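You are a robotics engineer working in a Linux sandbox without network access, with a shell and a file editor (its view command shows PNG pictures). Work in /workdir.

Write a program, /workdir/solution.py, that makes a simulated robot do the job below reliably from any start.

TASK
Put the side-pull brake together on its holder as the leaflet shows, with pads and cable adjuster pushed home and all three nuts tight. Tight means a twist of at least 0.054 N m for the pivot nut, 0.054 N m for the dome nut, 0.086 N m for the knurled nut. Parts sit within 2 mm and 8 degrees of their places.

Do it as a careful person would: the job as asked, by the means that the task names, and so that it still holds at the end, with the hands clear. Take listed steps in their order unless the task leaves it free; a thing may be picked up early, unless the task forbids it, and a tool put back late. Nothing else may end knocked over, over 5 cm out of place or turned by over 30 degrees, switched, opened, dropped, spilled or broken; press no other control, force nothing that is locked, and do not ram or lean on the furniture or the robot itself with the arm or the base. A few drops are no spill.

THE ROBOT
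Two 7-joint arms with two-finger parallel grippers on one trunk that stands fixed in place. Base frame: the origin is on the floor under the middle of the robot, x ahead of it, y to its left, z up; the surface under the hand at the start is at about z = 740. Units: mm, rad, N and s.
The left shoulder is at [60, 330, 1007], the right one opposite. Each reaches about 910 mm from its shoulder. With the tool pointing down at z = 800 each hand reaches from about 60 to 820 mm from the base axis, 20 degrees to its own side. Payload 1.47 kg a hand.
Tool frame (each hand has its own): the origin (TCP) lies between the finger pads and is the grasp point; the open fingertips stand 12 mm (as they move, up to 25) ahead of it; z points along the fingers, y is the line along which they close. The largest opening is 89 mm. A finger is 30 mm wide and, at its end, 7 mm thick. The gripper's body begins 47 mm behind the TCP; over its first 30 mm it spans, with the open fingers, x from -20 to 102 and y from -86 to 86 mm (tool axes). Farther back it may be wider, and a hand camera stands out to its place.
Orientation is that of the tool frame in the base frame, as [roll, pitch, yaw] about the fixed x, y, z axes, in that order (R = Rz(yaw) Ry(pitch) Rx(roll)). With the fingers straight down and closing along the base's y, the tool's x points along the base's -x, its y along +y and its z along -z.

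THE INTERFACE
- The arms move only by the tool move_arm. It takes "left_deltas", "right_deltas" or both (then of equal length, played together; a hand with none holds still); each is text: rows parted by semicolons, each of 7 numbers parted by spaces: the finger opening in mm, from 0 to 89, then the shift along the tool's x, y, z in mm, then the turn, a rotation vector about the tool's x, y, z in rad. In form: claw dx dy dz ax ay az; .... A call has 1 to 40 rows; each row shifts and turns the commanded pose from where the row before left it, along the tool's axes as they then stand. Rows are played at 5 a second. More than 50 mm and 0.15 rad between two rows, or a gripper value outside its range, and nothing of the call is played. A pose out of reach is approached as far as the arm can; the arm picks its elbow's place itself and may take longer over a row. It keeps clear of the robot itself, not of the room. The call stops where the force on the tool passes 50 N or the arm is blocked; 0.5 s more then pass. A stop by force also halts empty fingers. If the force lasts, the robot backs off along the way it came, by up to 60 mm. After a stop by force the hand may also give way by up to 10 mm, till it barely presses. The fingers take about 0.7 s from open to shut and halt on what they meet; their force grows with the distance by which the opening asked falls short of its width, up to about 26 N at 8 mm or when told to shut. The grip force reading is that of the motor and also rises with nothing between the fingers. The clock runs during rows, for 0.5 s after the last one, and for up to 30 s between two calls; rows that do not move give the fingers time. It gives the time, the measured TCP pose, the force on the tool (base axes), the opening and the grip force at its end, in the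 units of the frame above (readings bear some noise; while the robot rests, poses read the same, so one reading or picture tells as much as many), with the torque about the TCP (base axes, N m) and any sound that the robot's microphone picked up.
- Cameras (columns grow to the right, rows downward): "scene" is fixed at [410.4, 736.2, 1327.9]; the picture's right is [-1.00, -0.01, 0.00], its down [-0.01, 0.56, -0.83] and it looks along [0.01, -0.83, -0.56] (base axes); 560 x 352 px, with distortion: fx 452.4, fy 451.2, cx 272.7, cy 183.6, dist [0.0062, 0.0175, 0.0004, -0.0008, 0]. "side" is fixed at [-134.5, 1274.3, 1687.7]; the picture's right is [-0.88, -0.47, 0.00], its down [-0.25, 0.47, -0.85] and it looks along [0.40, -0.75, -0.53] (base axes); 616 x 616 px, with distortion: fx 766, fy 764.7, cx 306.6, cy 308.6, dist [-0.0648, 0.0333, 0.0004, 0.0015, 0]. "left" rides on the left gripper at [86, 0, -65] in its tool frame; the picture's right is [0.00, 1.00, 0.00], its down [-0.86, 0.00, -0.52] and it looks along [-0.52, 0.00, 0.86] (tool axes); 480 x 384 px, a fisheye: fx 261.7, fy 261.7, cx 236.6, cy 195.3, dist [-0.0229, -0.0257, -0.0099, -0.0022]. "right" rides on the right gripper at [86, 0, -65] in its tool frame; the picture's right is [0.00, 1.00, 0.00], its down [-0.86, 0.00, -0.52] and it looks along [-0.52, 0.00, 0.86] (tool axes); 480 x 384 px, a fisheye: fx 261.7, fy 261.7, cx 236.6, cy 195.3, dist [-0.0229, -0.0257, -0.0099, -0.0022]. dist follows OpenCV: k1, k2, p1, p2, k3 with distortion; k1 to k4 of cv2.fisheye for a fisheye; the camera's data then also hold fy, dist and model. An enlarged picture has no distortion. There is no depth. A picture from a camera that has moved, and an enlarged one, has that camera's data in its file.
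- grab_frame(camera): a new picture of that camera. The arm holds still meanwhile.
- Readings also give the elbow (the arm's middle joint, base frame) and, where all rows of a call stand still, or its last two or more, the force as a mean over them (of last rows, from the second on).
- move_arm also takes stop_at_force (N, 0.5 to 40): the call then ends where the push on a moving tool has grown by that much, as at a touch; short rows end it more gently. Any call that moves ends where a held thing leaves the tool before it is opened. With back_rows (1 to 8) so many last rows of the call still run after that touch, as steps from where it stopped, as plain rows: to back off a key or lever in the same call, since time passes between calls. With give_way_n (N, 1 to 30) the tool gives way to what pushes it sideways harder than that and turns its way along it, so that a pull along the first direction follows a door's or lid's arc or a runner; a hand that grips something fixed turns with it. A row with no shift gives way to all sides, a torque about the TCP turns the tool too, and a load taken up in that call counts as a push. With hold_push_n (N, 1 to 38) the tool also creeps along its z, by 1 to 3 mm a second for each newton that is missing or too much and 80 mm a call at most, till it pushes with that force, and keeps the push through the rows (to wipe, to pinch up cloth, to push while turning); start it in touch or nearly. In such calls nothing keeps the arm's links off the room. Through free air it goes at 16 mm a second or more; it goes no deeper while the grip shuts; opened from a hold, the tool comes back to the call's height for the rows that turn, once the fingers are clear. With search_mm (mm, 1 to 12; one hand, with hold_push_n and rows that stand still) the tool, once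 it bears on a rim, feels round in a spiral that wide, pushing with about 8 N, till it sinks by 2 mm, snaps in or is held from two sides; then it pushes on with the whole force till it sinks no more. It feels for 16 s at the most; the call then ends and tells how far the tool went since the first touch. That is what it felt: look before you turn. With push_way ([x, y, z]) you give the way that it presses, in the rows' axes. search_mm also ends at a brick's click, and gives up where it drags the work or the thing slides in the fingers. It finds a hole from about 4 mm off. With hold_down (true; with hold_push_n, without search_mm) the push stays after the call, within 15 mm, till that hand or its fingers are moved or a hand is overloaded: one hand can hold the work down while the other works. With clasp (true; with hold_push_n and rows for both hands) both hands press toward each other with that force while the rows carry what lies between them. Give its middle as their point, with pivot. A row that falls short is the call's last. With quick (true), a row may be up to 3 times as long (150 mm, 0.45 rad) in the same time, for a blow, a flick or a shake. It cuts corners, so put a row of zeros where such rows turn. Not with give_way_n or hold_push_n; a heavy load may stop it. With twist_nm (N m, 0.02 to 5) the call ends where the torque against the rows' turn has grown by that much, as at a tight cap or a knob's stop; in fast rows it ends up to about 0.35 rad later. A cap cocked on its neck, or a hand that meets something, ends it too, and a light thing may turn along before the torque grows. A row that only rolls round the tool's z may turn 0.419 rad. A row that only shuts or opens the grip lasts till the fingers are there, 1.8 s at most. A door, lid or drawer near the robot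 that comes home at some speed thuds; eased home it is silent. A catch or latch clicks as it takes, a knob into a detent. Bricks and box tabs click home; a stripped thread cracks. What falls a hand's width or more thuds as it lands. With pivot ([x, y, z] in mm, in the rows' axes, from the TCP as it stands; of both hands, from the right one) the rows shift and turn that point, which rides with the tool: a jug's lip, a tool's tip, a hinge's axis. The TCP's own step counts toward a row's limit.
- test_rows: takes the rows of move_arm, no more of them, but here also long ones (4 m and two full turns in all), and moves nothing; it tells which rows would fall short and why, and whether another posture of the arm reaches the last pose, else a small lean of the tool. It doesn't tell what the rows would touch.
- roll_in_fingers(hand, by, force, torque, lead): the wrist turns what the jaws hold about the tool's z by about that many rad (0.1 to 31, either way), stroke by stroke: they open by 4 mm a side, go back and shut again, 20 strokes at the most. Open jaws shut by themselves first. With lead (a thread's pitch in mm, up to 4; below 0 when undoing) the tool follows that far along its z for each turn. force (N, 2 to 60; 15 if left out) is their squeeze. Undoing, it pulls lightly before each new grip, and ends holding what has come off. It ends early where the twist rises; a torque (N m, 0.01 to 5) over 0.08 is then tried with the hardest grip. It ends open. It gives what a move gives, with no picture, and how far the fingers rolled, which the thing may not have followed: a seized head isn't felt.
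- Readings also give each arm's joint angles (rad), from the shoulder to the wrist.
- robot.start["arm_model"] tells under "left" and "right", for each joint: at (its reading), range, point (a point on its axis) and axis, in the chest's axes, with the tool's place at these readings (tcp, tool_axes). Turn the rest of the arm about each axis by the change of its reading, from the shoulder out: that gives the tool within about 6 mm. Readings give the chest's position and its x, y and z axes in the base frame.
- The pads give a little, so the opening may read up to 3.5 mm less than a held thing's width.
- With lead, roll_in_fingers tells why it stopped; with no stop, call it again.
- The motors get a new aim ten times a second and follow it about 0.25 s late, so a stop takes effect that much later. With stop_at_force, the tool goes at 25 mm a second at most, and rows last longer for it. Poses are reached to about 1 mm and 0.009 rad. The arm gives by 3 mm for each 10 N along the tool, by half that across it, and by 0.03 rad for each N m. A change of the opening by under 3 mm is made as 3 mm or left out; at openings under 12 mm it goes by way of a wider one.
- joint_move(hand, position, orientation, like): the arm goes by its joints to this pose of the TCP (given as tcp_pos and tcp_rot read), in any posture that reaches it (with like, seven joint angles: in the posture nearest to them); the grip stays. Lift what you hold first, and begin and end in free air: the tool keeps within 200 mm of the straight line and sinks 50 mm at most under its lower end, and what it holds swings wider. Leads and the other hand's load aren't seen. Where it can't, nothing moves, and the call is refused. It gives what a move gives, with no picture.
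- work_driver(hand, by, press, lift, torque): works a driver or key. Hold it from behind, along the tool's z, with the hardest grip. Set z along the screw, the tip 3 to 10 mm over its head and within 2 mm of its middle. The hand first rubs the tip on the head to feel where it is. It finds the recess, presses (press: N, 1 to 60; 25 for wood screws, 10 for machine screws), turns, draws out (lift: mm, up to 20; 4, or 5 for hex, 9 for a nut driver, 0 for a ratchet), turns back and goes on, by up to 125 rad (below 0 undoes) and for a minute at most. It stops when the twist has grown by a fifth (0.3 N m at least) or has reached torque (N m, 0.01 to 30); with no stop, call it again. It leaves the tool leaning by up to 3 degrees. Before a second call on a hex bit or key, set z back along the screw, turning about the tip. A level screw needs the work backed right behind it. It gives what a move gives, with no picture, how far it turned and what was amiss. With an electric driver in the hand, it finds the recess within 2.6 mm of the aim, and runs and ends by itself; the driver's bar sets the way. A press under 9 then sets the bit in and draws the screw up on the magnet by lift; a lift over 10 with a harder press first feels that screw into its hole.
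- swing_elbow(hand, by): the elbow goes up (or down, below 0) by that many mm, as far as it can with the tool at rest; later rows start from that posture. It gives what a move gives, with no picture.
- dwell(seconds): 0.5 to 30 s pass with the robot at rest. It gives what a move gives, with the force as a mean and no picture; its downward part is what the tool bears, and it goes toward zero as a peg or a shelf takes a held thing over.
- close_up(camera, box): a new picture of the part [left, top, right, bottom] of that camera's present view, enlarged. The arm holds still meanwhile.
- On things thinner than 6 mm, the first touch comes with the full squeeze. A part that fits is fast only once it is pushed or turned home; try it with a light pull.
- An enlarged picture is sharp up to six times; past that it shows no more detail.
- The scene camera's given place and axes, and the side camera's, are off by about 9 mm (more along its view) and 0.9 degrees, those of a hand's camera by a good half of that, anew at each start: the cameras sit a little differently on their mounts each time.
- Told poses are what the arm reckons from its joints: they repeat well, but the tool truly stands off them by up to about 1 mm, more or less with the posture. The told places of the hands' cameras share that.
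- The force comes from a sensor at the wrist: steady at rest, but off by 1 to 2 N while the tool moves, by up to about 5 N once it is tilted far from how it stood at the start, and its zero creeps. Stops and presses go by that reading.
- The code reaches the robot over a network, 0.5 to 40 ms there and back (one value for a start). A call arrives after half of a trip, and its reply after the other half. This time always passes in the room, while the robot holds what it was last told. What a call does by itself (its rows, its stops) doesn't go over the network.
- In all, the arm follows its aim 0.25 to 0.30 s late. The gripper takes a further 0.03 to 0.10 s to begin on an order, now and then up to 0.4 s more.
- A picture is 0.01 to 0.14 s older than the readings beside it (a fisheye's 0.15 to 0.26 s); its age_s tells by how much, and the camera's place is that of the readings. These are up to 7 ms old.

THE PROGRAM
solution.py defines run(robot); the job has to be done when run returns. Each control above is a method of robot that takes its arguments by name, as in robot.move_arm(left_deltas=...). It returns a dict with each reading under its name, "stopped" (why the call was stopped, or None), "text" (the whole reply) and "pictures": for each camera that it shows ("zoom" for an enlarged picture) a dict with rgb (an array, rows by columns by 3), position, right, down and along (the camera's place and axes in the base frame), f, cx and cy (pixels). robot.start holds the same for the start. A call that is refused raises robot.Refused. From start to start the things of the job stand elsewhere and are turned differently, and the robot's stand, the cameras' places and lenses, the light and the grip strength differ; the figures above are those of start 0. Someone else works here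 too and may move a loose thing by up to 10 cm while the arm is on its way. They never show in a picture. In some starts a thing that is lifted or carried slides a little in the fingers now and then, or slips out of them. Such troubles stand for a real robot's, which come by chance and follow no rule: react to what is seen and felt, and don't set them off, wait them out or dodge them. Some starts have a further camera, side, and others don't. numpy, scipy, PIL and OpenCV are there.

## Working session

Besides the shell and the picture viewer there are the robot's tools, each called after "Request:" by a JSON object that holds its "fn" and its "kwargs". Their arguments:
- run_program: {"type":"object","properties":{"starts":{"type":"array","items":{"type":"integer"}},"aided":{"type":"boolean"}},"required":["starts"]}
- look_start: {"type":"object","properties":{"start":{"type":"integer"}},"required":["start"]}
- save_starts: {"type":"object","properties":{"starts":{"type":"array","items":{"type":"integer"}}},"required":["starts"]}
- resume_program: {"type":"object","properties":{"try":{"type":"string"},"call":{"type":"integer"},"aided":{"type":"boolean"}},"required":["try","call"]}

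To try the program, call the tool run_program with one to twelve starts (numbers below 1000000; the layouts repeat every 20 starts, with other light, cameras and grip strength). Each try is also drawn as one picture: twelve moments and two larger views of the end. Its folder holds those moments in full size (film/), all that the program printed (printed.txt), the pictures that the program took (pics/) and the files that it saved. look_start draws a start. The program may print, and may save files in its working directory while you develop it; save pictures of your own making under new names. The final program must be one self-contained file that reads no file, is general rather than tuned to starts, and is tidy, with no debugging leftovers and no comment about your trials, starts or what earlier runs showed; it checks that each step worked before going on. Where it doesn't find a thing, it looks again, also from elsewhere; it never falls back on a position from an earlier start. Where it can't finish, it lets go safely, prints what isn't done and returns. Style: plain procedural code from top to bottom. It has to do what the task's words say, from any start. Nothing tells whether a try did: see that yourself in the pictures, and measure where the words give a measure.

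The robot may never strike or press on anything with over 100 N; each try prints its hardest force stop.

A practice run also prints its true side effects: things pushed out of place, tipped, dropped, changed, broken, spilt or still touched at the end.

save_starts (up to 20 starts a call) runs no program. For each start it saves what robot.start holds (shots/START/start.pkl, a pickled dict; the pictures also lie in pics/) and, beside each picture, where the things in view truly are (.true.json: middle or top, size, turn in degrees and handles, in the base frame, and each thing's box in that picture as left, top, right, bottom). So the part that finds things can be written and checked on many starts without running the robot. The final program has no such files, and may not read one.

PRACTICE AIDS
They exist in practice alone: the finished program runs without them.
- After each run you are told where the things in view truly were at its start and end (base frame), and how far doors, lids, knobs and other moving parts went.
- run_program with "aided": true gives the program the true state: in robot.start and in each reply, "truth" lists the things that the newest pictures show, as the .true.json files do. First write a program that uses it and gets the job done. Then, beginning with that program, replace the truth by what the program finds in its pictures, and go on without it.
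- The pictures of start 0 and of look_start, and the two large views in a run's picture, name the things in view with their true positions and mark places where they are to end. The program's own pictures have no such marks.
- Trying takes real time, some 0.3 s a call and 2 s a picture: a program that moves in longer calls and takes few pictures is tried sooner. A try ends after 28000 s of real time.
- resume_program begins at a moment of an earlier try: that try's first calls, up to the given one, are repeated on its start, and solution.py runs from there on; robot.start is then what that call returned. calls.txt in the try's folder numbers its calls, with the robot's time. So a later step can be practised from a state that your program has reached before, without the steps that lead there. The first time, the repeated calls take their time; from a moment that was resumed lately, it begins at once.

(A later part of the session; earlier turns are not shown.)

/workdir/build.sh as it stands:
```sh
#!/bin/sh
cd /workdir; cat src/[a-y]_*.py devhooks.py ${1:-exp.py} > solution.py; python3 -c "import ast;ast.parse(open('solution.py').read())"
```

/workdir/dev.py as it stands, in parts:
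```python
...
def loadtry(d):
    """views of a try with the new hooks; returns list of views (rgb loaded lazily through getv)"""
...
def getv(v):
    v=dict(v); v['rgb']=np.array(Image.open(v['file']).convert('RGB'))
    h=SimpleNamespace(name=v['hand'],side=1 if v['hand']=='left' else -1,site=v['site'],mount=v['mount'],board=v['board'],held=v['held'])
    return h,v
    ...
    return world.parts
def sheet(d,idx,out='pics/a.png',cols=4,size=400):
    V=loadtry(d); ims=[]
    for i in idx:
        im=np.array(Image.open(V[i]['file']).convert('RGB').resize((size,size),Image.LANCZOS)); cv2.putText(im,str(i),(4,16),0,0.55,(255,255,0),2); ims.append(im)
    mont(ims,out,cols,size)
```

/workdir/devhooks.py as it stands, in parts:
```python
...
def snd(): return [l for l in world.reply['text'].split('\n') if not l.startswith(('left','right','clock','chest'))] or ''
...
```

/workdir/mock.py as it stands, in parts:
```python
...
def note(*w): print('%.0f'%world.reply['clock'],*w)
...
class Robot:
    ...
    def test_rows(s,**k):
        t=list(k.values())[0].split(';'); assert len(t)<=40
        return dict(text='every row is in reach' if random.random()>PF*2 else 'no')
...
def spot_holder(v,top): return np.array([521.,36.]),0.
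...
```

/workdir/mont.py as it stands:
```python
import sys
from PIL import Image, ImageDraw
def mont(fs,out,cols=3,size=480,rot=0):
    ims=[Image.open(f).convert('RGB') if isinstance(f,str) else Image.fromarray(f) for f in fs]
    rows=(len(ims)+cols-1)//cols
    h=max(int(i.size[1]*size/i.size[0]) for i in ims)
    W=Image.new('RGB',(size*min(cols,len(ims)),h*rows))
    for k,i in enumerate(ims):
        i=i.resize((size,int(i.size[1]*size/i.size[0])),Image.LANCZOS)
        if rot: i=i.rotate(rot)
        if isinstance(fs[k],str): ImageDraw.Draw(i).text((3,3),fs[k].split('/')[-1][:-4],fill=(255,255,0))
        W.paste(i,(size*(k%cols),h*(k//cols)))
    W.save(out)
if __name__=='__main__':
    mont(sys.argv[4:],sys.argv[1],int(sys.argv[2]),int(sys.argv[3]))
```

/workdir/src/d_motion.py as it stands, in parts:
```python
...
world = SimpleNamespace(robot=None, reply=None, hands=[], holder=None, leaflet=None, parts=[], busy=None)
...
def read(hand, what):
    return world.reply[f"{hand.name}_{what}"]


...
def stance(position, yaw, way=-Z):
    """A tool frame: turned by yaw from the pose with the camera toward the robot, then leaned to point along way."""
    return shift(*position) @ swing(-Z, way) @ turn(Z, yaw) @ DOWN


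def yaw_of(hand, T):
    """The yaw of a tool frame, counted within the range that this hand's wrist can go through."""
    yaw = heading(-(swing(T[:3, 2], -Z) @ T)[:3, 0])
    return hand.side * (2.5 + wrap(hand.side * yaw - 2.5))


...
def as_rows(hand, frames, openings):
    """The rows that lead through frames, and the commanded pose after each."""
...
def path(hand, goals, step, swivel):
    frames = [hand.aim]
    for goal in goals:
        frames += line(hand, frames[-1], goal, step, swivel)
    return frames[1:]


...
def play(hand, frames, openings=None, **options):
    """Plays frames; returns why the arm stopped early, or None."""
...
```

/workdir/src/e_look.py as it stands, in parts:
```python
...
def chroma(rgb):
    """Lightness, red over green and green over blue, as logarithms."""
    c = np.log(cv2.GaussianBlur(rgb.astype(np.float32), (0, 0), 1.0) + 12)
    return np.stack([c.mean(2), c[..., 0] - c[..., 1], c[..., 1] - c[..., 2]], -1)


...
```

Request:
{"fn": "run_program", "kwargs": {"starts": [54,57]}}

```text
start 54: the program ran to its end; ended at 24 s after 25 calls; force stops 0; side effects: none; picture: runs/032_start54/film.png
truly, at the start (base frame, mm): pivot spacer middle [559.0, 244.0, 744.0], turned 121.0 degrees; return spring middle [535.0, 120.0, 760.0], turned -90.0 degrees; brass washer middle [470.0, 195.0, 758.0], turned -90.0 degrees; red brake arm middle [546.0, -181.0, 759.0], turned 114.0 degrees; nylon washer middle [470.0, 150.0, 758.0], turned -90.0 degrees; silver brake arm middle [418.0, -177.0, 756.0], turned 144.0 degrees; brass washer middle [470.0, 105.0, 758.0], turned -90.0 degrees; brake pad middle [501.0, 212.0, 770.0], turned 39.0 degrees; brake pad middle [374.0, -1.0, 770.0], turned -161.0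 degrees; cable adjuster middle [342.0, 195.0, 755.0], turned -90.0 degrees; cable washer middle [410.0, 105.0, 758.0], turned -90.0 degrees; pivot nut middle [410.0, 195.0, 759.0], turned -90.0 degrees; dome nut middle [410.0, 150.0, 762.0], turned -90.0 degrees; knurled nut middle [560.0, -61.0, 753.0], turned 51.0 degrees; brake holder middle [471.0, -14.0, 779.0], turned -90.0 degrees; brake board middle [445.0, -20.0, 758.0], turned -90.0 degrees
truly, at the end (base frame, mm): pivot spacer middle [559.0, 244.0, 744.0], turned 121.0 degrees; return spring middle [535.0, 120.0, 760.0], turned -90.0 degrees; brass washer middle [470.0, 195.0, 758.0], turned -90.0 degrees; red brake arm middle [546.0, -181.0, 759.0], turned 114.0 degrees; nylon washer middle [470.0, 150.0, 758.0], turned -90.0 degrees; silver brake arm middle [418.0, -177.0, 756.0], turned 144.0 degrees; brass washer middle [470.0, 105.0, 758.0], turned -90.0 degrees; brake pad middle [501.0, 212.0, 770.0], turned 39.0 degrees; brake pad middle [374.0, -1.0, 770.0], turned -161.0 degrees; cable adjuster middle [342.0, 195.0, 755.0], turned -90.0 degrees; cable washer middle [410.0, 105.0, 758.0], turned -90.0 degrees; pivot nut middle [410.0, 195.0, 759.0], turned -90.0 degrees; dome nut middle [410.0, 150.0, 762.0], turned -90.0 degrees; knurled nut middle [560.0, -61.0, 753.0], turned 51.0 degrees
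Not finished: the holder could not be seen from all round. Not fitted: pivot spacer, return spring, first brass washer, red arm, nylon washer, silver arm, second brass washer, pivot nut, dome nut, red arm's pad, silver arm's pad, cable adjuster, cable washer, knurled nut

start 57: the program ran to its end; ended at 27 s after 28 calls; force stops 0; side effects: none; picture: runs/032_start57/film.png
truly, at the start (base frame, mm): pivot spacer middle [541.0, 249.0, 749.0], turned -118.0 degrees; return spring middle [485.0, 170.0, 760.0], turned -90.0 degrees; brass washer middle [420.0, 245.0, 758.0], turned -90.0 degrees; red brake arm middle [484.0, -153.0, 761.0], turned 83.0 degrees; nylon washer middle [420.0, 200.0, 758.0], turned -90.0 degrees; silver brake arm middle [297.0, -139.0, 756.0], turned -79.0 degrees; brass washer middle [420.0, 155.0, 758.0], turned -90.0 degrees; brake pad middle [262.0, 125.0, 770.0], turned 176.0 degrees; brake pad middle [296.0, -8.0, 770.0], turned -133.0 degrees; cable adjuster middle [292.0, 245.0, 755.0], turned -90.0 degrees; cable washer middle [360.0, 155.0, 758.0], turned -90.0 degrees; pivot nut middle [360.0, 245.0, 759.0], turned -90.0 degrees; dome nut middle [360.0, 200.0, 762.0], turned -90.0 degrees; knurled nut middle [305.0, 36.0, 753.0], turned 26.0 degrees; brake holder middle [421.0, 36.0, 779.0], turned -90.0 degrees; brake board middle [395.0, 30.0, 758.0], turned -90.0 degrees
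truly, at the end (base frame, mm): pivot spacer middle [541.0, 249.0, 749.0], turned -118.0 degrees; return spring middle [485.0, 170.0, 760.0], turned -90.0 degrees; brass washer middle [420.0, 245.0, 758.0], turned -90.0 degrees; red brake arm middle [484.0, -153.0, 761.0], turned 83.0 degrees; nylon washer middle [420.0, 200.0, 758.0], turned -90.0 degrees; silver brake arm middle [297.0, -139.0, 756.0], turned -79.0 degrees; brass washer middle [420.0, 155.0, 758.0], turned -90.0 degrees; brake pad middle [262.0, 125.0, 770.0], turned 176.0 degrees; brake pad middle [296.0, -8.0, 770.0], turned -133.0 degrees; cable adjuster middle [292.0, 245.0, 755.0], turned -90.0 degrees; cable washer middle [360.0, 155.0, 758.0], turned -90.0 degrees; pivot nut middle [360.0, 245.0, 759.0], turned -90.0 degrees; dome nut middle [360.0, 200.0, 762.0], turned -90.0 degrees; knurled nut middle [305.0, 36.0, 753.0], turned 26.0 degrees
Not finished: the holder could not be seen from all round. Not fitted: pivot spacer, return spring, first brass washer, red arm, nylon washer, silver arm, second brass washer, pivot nut, dome nut, red arm's pad, silver arm's pad, cable adjuster, cable washer, knurled nut
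```

```bash
cd /workdir && cut -c1-300 runs/032_start54/log.txt runs/032_start57/log.txt
```

```text
3 play left 10 [ 330.  470. 1000.] 1.0 L [-1.552, -0.923, 0.773, 2.436, 0.595, 1.485, 3.063] [93.0, 118.1, 1214.1] 
4 play right 4 [ 400.  -60. 1020.] -0.0 L [-1.552, -0.922, 0.771, 2.436, 0.593, 1.485, 3.061] [92.1, 119.0, 1214.1] 
6 play right 6 [496. -14. 901.] 0.0 L [-1.552, -0.922, 0.771, 2.436, 0.593, 1.485, 3.061] [92.9, 118.9, 1214.0] 
9 play right 13 [472. -24. 949.] -1.5 L [-1.552, -0.922, 0.771, 2.436, 0.593, 1.485, 3.061] [92.0, 119.0, 1214.1] 
12 play right 13 [447. -18. 901.] -3.0 L [-1.552, -0.922, 0.771, 2.436, 0.593, 1.485, 3.063] [92.0, 119.0, 1214.1] 
12 calibrated right 4 [ 1.1  0.7 -7.6 -7.1  0.3 -0.7 -1.2  1.1  8.9  1.9 -0.4  0.1  0. ] 0.67 [484.3  -19.4  749.55]
18 play right 18 [ 330. -470. 1000.] -1.0 L [-1.55, -0.922, 0.771, 2.436, 0.593, 1.485, 3.063] [92.0, 119.0, 1214.1] 
21 play left 13 [ 400.   60. 1020.] 0.0 L [-1.211, -1.274, 1.054, 1.939, 1.077, 1.913, 2.965] [7.1, 59.1, 1117.0] 
21 TROUBLE the holder could not be seen from all round
24 play left 13 [ 330.  470. 1000.] 1.0 L [-1.772, -1.121, 0.848, 2.416, 0.744, 1.641, 2.896] [148.1, 94.0, 1166.0] 
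24 REAL 38 cpu 2
3 play left 10 [ 330.  470. 1000.] 1.0 L [-1.548, -0.927, 0.771, 2.442, 0.597, 1.482, 3.058] [91.9, 116.9, 1212.9] 
4 play right 4 [ 400.  -60. 1020.] -0.0 L [-1.548, -0.927, 0.771, 2.442, 0.597, 1.482, 3.058] [91.9, 116.9, 1212.9] 
6 play right 6 [441.  38. 916.] 0.0 L [-1.546, -0.927, 0.771, 2.44, 0.597, 1.482, 3.058] [92.0, 117.8, 1213.0] 
9 play right 13 [417.  28. 964.] -1.5 L [-1.546, -0.927, 0.771, 2.442, 0.597, 1.482, 3.058] [92.0, 117.8, 1213.0] 
12 play right 13 [392.  34. 916.] -3.0 L [-1.546, -0.927, 0.771, 2.442, 0.597, 1.482, 3.058] [92.0, 117.8, 1213.0] 
12 calibrated right 4 [-1.2  0.   7.1 -1.7 -1.  -5.8  3.7 -2.4 -5.4  4.3  0.2  0.1 -0. ] 0.62 [434.26  29.42 749.91]
18 play right 18 [ 330. -470. 1000.] -1.0 L [-1.546, -0.927, 0.77, 2.442, 0.597, 1.48, 3.058] [92.0, 117.8, 1213.0] 
21 play left 13 [ 400.   60. 1020.] -0.0 L [-1.211, -1.258, 1.061, 1.939, 1.072, 1.904, 2.967] [7.0, 60.0, 1120.9] 
23 play left 6 [452.  39. 908.] 0.0 L [-1.309, -1.379, 1.307, 1.955, 1.29, 1.735, 2.969] [35.0, 42.0, 1076.0] 
23 TROUBLE the holder could not be seen from all round
27 play left 15 [ 330.  470. 1000.] 1.0 L [-1.803, -1.162, 0.853, 2.414, 0.77, 1.672, 2.868] [156.9, 91.0, 1155.1] 
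27 REAL 43 cpu 3
```

```bash
cd /workdir && cat > exp.py <<'EOF'
def assemble():
    hand=world.hands[1]
    frames=path(hand,[stance((330,470,1000),1)],40,0.14)
    rows,_=as_rows(hand,frames,[89]*len(frames))
    note(rows)
    note(world.robot.test_rows(left_deltas=';'.join(rows))['text'][:400])
    for T in frames:
        play(hand,[T])
        note(hand.aim[:3,3].round(),round(yaw_of(hand,hand.aim),2),read(hand,'joint angles'),read(hand,'elbow'),snd())
    raise SystemExit
EOF
./build.sh exp.py; for d in runs/029_start4* runs/030_start5*; do echo -n "$(head -1 $d/calls.txt | cut -d' ' -f2) "; done
```

```text
2.6 2.6 2.6 2.7 2.6 2.6 2.6 2.6 3.0 2.6 2.6 2.6 2.6 2.6 2.5 2.6 3.2 2.6 2.6 2.6 
```

Request:
{"fn": "run_program", "kwargs": {"starts": [54]}}

```text
start 54: the program ran to its end; ended at 6 s after 9 calls; force stops 0; side effects: none; picture: runs/033_start54/film.png
truly, at the start (base frame, mm): pivot spacer middle [559.0, 244.0, 744.0], turned 121.0 degrees; return spring middle [535.0, 120.0, 760.0], turned -90.0 degrees; brass washer middle [470.0, 195.0, 758.0], turned -90.0 degrees; red brake arm middle [546.0, -181.0, 759.0], turned 114.0 degrees; nylon washer middle [470.0, 150.0, 758.0], turned -90.0 degrees; silver brake arm middle [418.0, -177.0, 756.0], turned 144.0 degrees; brass washer middle [470.0, 105.0, 758.0], turned -90.0 degrees; brake pad middle [501.0, 212.0, 770.0], turned 39.0 degrees; brake pad middle [374.0, -1.0, 770.0], turned -161.0 degrees; cable adjuster middle [342.0, 195.0, 755.0], turned -90.0 degrees; cable washer middle [410.0, 105.0, 758.0], turned -90.0 degrees; pivot nut middle [410.0, 195.0, 759.0], turned -90.0 degrees; dome nut middle [410.0, 150.0, 762.0], turned -90.0 degrees; knurled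 nut middle [560.0, -61.0, 753.0], turned 51.0 degrees; brake holder middle [471.0, -14.0, 779.0], turned -90.0 degrees; brake board middle [445.0, -20.0, 758.0], turned -90.0 degrees
truly, at the end (base frame, mm): pivot spacer middle [559.0, 244.0, 744.0], turned 121.0 degrees; return spring middle [535.0, 120.0, 760.0], turned -90.0 degrees; brass washer middle [470.0, 195.0, 758.0], turned -90.0 degrees; red brake arm middle [546.0, -181.0, 759.0], turned 114.0 degrees; nylon washer middle [470.0, 150.0, 758.0], turned -90.0 degrees; silver brake arm middle [418.0, -177.0, 756.0], turned 144.0 degrees; brass washer middle [470.0, 105.0, 758.0], turned -90.0 degrees; brake pad middle [501.0, 212.0, 770.0], turned 39.0 degrees; brake pad middle [374.0, -1.0, 770.0], turned -161.0 degrees; cable adjuster middle [342.0, 195.0, 755.0], turned -90.0 degrees; cable washer middle [410.0, 105.0, 758.0], turned -90.0 degrees; pivot nut middle [410.0, 195.0, 759.0], turned -90.0 degrees; dome nut middle [410.0, 150.0, 762.0], turned -90.0 degrees; knurled nut middle [560.0, -61.0, 753.0], turned 51.0 degrees; brake holder middle [471.0, -14.0, 779.0], turned -90.0 degrees; brake board middle [445.0, -20.0, 758.0], turned -90.0 degrees
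```

```bash
cd /workdir && cut -c1-500 runs/033_start54/log.txt | head -12
```

```text
0 ['89.000 -3.600 -22.500 5.800 0.000 0.000 -0.125', '89.000 -0.700 -22.700 5.900 0.000 0.001 -0.125', '89.000 2.100 -22.700 5.800 0.000 -0.000 -0.125', '89.000 4.900 -22.200 5.800 0.000 0.000 -0.125', '89.000 7.600 -21.400 5.900 0.000 0.000 -0.125', '89.000 10.200 -20.300 5.800 -0.000 0.001 -0.125', '89.000 12.700 -18.900 5.800 -0.000 -0.000 -0.124', '89.000 14.900 -17.200 5.900 -0.000 -0.000 -0.125']
0 every row is in reach
1 [ 305.  627. 1041.] 0.13 [-0.593, -0.33, -0.25, 2.152, -0.082, 1.311, 2.459] [13.9, 315.0, 1300.8] 
2 [ 308.  605. 1035.] 0.25 [-0.602, -0.377, -0.199, 2.211, -0.075, 1.3, 2.625] [5.0, 305.1, 1298.0] 
2 [ 312.  582. 1029.] 0.38 [-0.613, -0.424, -0.147, 2.269, -0.063, 1.29, 2.793] [-4.0, 293.9, 1295.0] 
3 [ 316.  560. 1023.] 0.5 [-0.62, -0.463, -0.094, 2.318, -0.044, 1.285, 2.948] [-10.9, 285.0, 1293.1] 
4 [ 319.  537. 1017.] 0.63 [-0.757, -0.503, 0.066, 2.367, 0.035, 1.276, 3.06] [-7.0, 262.1, 1289.0] 
5 [ 323.  515. 1012.] 0.75 [-1.11, -0.592, 0.403, 2.402, 0.223, 1.302, 3.063] [24.0, 211.0, 1276.8] 
6 [ 326.  492. 1006.] 0.87 [-1.361, -0.735, 0.627, 2.426, 0.41, 1.367, 3.06] [56.0, 162.1, 1252.9] 
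6 [ 330.  470. 1000.] 1.0 [-1.55, -0.927, 0.771, 2.438, 0.593, 1.482, 3.058] [92.2, 118.1, 1212.8] 
6 EXC Traceback (most recent call last):
  File "solution.py", line 1913, in run
```

Request:
{"fn": "save_starts", "kwargs": {"starts": [50,54,57,51,59,43,101,102,103,104,105,106,107,108,109,112,113,115,116,118]}}

```text
shots/50: start.pkl, pics/000_scene.true.json, pics/000_right.true.json, pics/000_left.true.json, pics/000_side.true.json
shots/54: start.pkl, pics/000_scene.true.json, pics/000_right.true.json, pics/000_left.true.json, pics/000_side.true.json
shots/57: start.pkl, pics/000_scene.true.json, pics/000_right.true.json, pics/000_left.true.json, pics/000_side.true.json
shots/51: start.pkl, pics/000_scene.true.json, pics/000_right.true.json, pics/000_left.true.json, pics/000_side.true.json
shots/59: start.pkl, pics/000_scene.true.json, pics/000_right.true.json, pics/000_left.true.json, pics/000_side.true.json
shots/43: start.pkl, pics/000_scene.true.json, pics/000_right.true.json, pics/000_left.true.json, pics/000_side.true.json
shots/101: start.pkl, pics/000_scene.true.json, pics/000_right.true.json, pics/000_left.true.json, pics/000_side.true.json
shots/102: start.pkl, pics/000_scene.true.json, pics/000_right.true.json, pics/000_left.true.json, pics/000_side.true.json
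shots/103: start.pkl, pics/000_scene.true.json, pics/000_right.true.json, pics/000_left.true.json, pics/000_side.true.json
shots/104: start.pkl, pics/000_scene.true.json, pics/000_right.true.json, pics/000_left.true.json, pics/000_side.true.json
shots/105: start.pkl, pics/000_scene.true.json, pics/000_right.true.json, pics/000_left.true.json, pics/000_side.true.json
shots/106: start.pkl, pics/000_scene.true.json, pics/000_right.true.json, pics/000_left.true.json, pics/000_side.true.json
shots/107: start.pkl, pics/000_scene.true.json, pics/000_right.true.json, pics/000_left.true.json, pics/000_side.true.json
shots/108: start.pkl, pics/000_scene.true.json, pics/000_right.true.json, pics/000_left.true.json, pics/000_side.true.json
shots/109: start.pkl, pics/000_scene.true.json, pics/000_right.true.json, pics/000_left.true.json, pics/000_side.true.json
shots/112: start.pkl, pics/000_scene.true.json, pics/000_right.true.json, pics/000_left.true.json, pics/000_side.true.json
shots/113: start.pkl, pics/000_scene.true.json, pics/000_right.true.json, pics/000_left.true.json, pics/000_side.true.json
shots/115: start.pkl, pics/000_scene.true.json, pics/000_right.true.json, pics/000_left.true.json, pics/000_side.true.json
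shots/116: start.pkl, pics/000_scene.true.json, pics/000_right.true.json, pics/000_left.true.json, pics/000_side.true.json
shots/118: start.pkl, pics/000_scene.true.json, pics/000_right.true.json, pics/000_left.true.json, pics/000_side.true.json
```

```bash
cd /workdir && python3 - <<'EOF'
import pickle,numpy as np
np.set_printoptions(precision=2,suppress=True,linewidth=200)
for s in [50, 54, 57, 51, 59, 43, 101, 102, 103, 104, 105, 106, 107, 108, 109, 112, 113, 115, 116, 118]:
    st=pickle.load(open(f'shots/{s}/start.pkl','rb'))
    print(s,np.array(st['left_tcp_pos']).round(),np.array(st['left_joint angles']),'|',np.array(st['right_tcp_pos']).round(),np.array(st['right_joint angles']),np.abs(np.array(st['left_tcp_rot']+st['right_tcp_rot'])).round(1)[[2,5]],st['chest position'])
EOF
```

```text
50 [ 515.  416. 1032.] [-0.31 -0.05  0.13  1.91  0.01  1.28  2.95] | [ 462.  -26. 1046.] [ 0.48  0.08  0.17  1.72 -0.02  1.34 -2.48] [3.1 3.1] [-0.0, -0.1, 1006.9]
54 [ 301.  650. 1047.] [-0.59 -0.28 -0.3   2.09 -0.08  1.32  2.29] | [ 448. -116.  997.] [ 0.64 -0.11 -0.13  2.07 -0.01  1.18 -2.62] [3.1 3.1] [-0.0, 0.1, 1007.2]
57 [ 434.  430. 1054.] [-1.13 -0.43  0.71  2.1   0.28  1.39  2.62] | [ 389.  -45. 1062.] [ 0.64 -0.15  0.07  1.93  0.01  1.36 -2.44] [3.1 3.1] [-0.1, -0.1, 1006.9]
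51 [ 478.  312. 1040.] [ 1.22 -0.42 -0.99  2.03 -0.35  1.36 -2.79] | [ 384.  -78. 1064.] [ 0.74 -0.24 -0.07  2.01 -0.02  1.36 -2.47] [3.1 3.1] [0.1, 0.1, 1007.0]
59 [ 423.  187. 1084.] [ 0.67 -0.31 -0.25  2.01 -0.07  1.43 -2.7 ] | [ 431. -167. 1038.] [ 1.44 -0.41 -0.86  2.08 -0.32  1.35 -2.45] [3.1 3.1] [0.0, 0.2, 1006.9]
43 [ 425.  182. 1036.] [ 0.68 -0.3  -0.26  2.13 -0.08  1.29 -2.69] | [ 413. -208. 1032.] [ 1.4  -0.59 -0.84  2.19 -0.44  1.4  -2.41] [3.1 3.1] [-0.1, -0.0, 1006.9]
101 [ 448.  118. 1009.] [ 0.47 -0.12  0.03  2.05  0.    1.21 -2.64] | [ 427. -178. 1037.] [ 1.43 -0.46 -0.86  2.11 -0.35  1.36 -2.44] [3.1 3.1] [0.1, -0.2, 1006.9]
102 [ 379.  264. 1084.] [ 1.44 -0.87 -0.76  2.14 -0.56  1.69 -2.33] | [ 460.  -50. 1036.] [ 0.52  0.03  0.09  1.81 -0.    1.3  -2.53] [3.1 3.1] [-0.2, -0.1, 1006.8]
103 [ 463.  207. 1001.] [ 1.39 -0.35 -0.97  2.13 -0.3   1.23 -2.59] | [ 411. -214. 1064.] [ 1.38 -0.59 -0.79  2.11 -0.41  1.48 -2.43] [3.1 3.1] [0.0, 0.0, 1007.0]
104 [ 352.  171. 1100.] [ 1.02 -0.53 -0.38  2.11 -0.19  1.53 -2.44] | [ 453.  -96. 1035.] [ 0.53 -0.07  0.    1.93  0.    1.29 -2.61] [3.1 3.1] [0.0, -0.0, 1007.0]
105 [ 399.  233. 1046.] [ 0.63 -0.45 -0.29  2.23 -0.13  1.35 -2.74] | [ 432. -165. 1028.] [ 1.44 -0.41 -0.87  2.11 -0.32  1.32 -2.45] [3.1 3.1] [-0.0, 0.1, 1007.0]
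106 [ 376.  270. 1067.] [ 1.39 -0.89 -0.76  2.21 -0.57  1.65 -2.34] | [ 379. -100. 1069.] [ 0.83 -0.29 -0.18  2.05 -0.05  1.39 -2.47] [3.1 3.1] [-0.1, 0.1, 1007.1]
107 [ 391.  247. 1065.] [ 1.15 -0.64 -0.66  2.19 -0.37  1.49 -2.52] | [ 435. -159. 1044.] [ 1.5  -0.4  -0.9   2.05 -0.32  1.36 -2.43] [3.1 3.1] [-0.1, -0.2, 1006.9]
108 [ 431.  168. 1067.] [ 1.22 -0.34 -0.68  2.01 -0.21  1.4  -2.54] | [ 588. -222.  990.] [-0.59  0.33  0.92  1.7  -0.28  1.25 -2.75] [3.1 3.1] [0.3, -0.2, 1007.0]
109 [ 418.  198. 1061.] [ 0.67 -0.34 -0.26  2.1  -0.09  1.37 -2.71] | [ 418. -200. 1051.] [ 1.41 -0.55 -0.83  2.12 -0.4   1.43 -2.42] [3.1 3.1] [-0.0, -0.1, 1007.0]
112 [ 411.  214. 1049.] [ 0.66 -0.39 -0.28  2.17 -0.11  1.35 -2.72] | [ 443. -133. 1063.] [ 0.98 -0.18 -0.46  1.94 -0.08  1.37 -2.6 ] [3.1 3.1] [0.2, -0.0, 1006.9]
113 [ 441.  331. 1052.] [ 1.12 -0.59 -0.86  2.11 -0.44  1.45 -2.73] | [ 389.  -39. 1071.] [ 0.66 -0.13  0.06  1.89  0.01  1.39 -2.43] [3.1 3.1] [0.0, -0.1, 1006.9]
115 [ 429.  302. 1011.] [ 1.15 -0.61 -0.86  2.25 -0.47  1.35 -2.64] | [ 458.  -67. 1014.] [ 0.52 -0.    0.07  1.91  0.    1.24 -2.56] [3.1 3.1] [0.1, 0.0, 1007.0]
116 [ 457.   71. 1006.] [ 0.48 -0.01  0.1   1.94  0.    1.21 -2.57] | [ 393. -245. 1074.] [ 1.32 -0.71 -0.74  2.15 -0.45  1.56 -2.42] [3.1 3.1] [-0.1, 0.0, 1007.0]
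118 [ 395.  359. 1058.] [-1.07 -0.7   0.7   2.21  0.43  1.5   2.62] | [ 388.  -49. 1051.] [ 0.64 -0.16  0.07  1.97  0.01  1.33 -2.44] [3.1 3.1] [-0.1, 0.1, 1007.1]
```

```bash
cd /workdir && cat > t19.py <<'EOF'
exec(open('dev.py').read())
ims=[]
for d,idx in (('030_start51',range(13,21)),('027_start30',range(0,4))):
    V=loadtry('runs/'+d)
    for i in idx:
        h,v=getv(V[i]); c=chroma(v['rgb']); blue=c[...,1]+c[...,2]<-0.25
        im=v['rgb'].copy(); e=cv2.Canny(blue.astype(np.uint8)*255,50,100)>0; im[cv2.dilate(e.astype(np.uint8),np.ones((2,2)))>0]=(0,255,0)
        im=cv2.resize(im,(400,400),interpolation=cv2.INTER_AREA); cv2.putText(im,f'{d[-2:]}:{i} {spot_holder(v,767) is not None}',(4,16),0,0.55,(255,255,0),2); ims.append(im)
mont(ims,'pics/a.png',4,400)
EOF
python3 t19.py; grep -h "examined\|blobs black" runs/029_start43/log.txt | tail -12 | cut -c1-220;  grep -h "examined.*spacer\|blobs black" runs/030_start59/log.txt | tail -10 | cut -c1-220
```

```text
85 examined right [-106.   67.    5.] [('pad', 0.88), ('spacer', 0.36)] 29
85 blobs black [(0.89, array([114., 125.])), (0.87, array([113., 119.])), (0.82, array([-204.,  192.])), (0.79, array([-203.,  193.]))]
104 examined left [114. 125.   5.] [('pad', 0.22), ('spacer', 0.58)] 31
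110 examined left [114. 125.   5.] [('pad', 0.2), ('spacer', 0.39)] 32
110 blobs black [(0.82, array([-204.,  192.])), (0.79, array([-203.,  193.])), (0.78, array([-203.,  197.])), (0.75, array([-203.,  197.]))]
126 examined left [-204.  192.    5.] [('pad', 0.66), ('spacer', 0.24)] 34
126 blobs black [(0.59, array([-172., -139.])), (0.44, array([-189.,  193.])), (0.44, array([-191.,  199.])), (0.42, array([ -7., 253.]))]
144 examined right [-172. -139.    5.] [('spacer', 0.0)] 36
144 blobs black [(0.44, array([-189.,  193.])), (0.44, array([-191.,  199.])), (0.42, array([ -7., 253.])), (0.38, array([   7., -207.]))]
157 examined left [-189.  193.    5.] [('spacer', 0.3)] 38
171 examined right [-122. -158.    5.] [('silver', 0.7)] 40
186 examined right [  63. -189.    5.] [('red', 0.75)] 42
95 examined right [-146.   37.    5.] [('pad', 0.86), ('spacer', 0.37)] 37
95 blobs black [(0.93, array([92., 79.])), (0.86, array([116., 191.])), (0.86, array([92., 79.])), (0.85, array([116., 187.]))]
109 examined right [92. 79.  5.] [('pad', 0.85), ('spacer', 0.35)] 39
109 blobs black [(0.86, array([116., 191.])), (0.85, array([116., 187.])), (0.59, array([-244.,  200.])), (0.54, array([-243.,   69.]))]
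126 examined left [116. 191.   5.] [('spacer', 0.56)] 41
131 examined left [116. 191.   5.] [('spacer', 0.35)] 42
131 blobs black [(0.59, array([-244.,  200.])), (0.54, array([-243.,   69.])), (0.51, array([-243.,  -58.])), (0.51, array([-242., -187.]))]
144 examined left [-244.  200.    5.] [('spacer', 0.22)] 44
144 blobs black [(0.54, array([-243.,   69.])), (0.51, array([-243.,  -58.])), (0.51, array([-242., -187.])), (0.39, array([-72.,  42.]))]
158 examined right [-243.   69.    5.] [('spacer', 0.18)] 46
```

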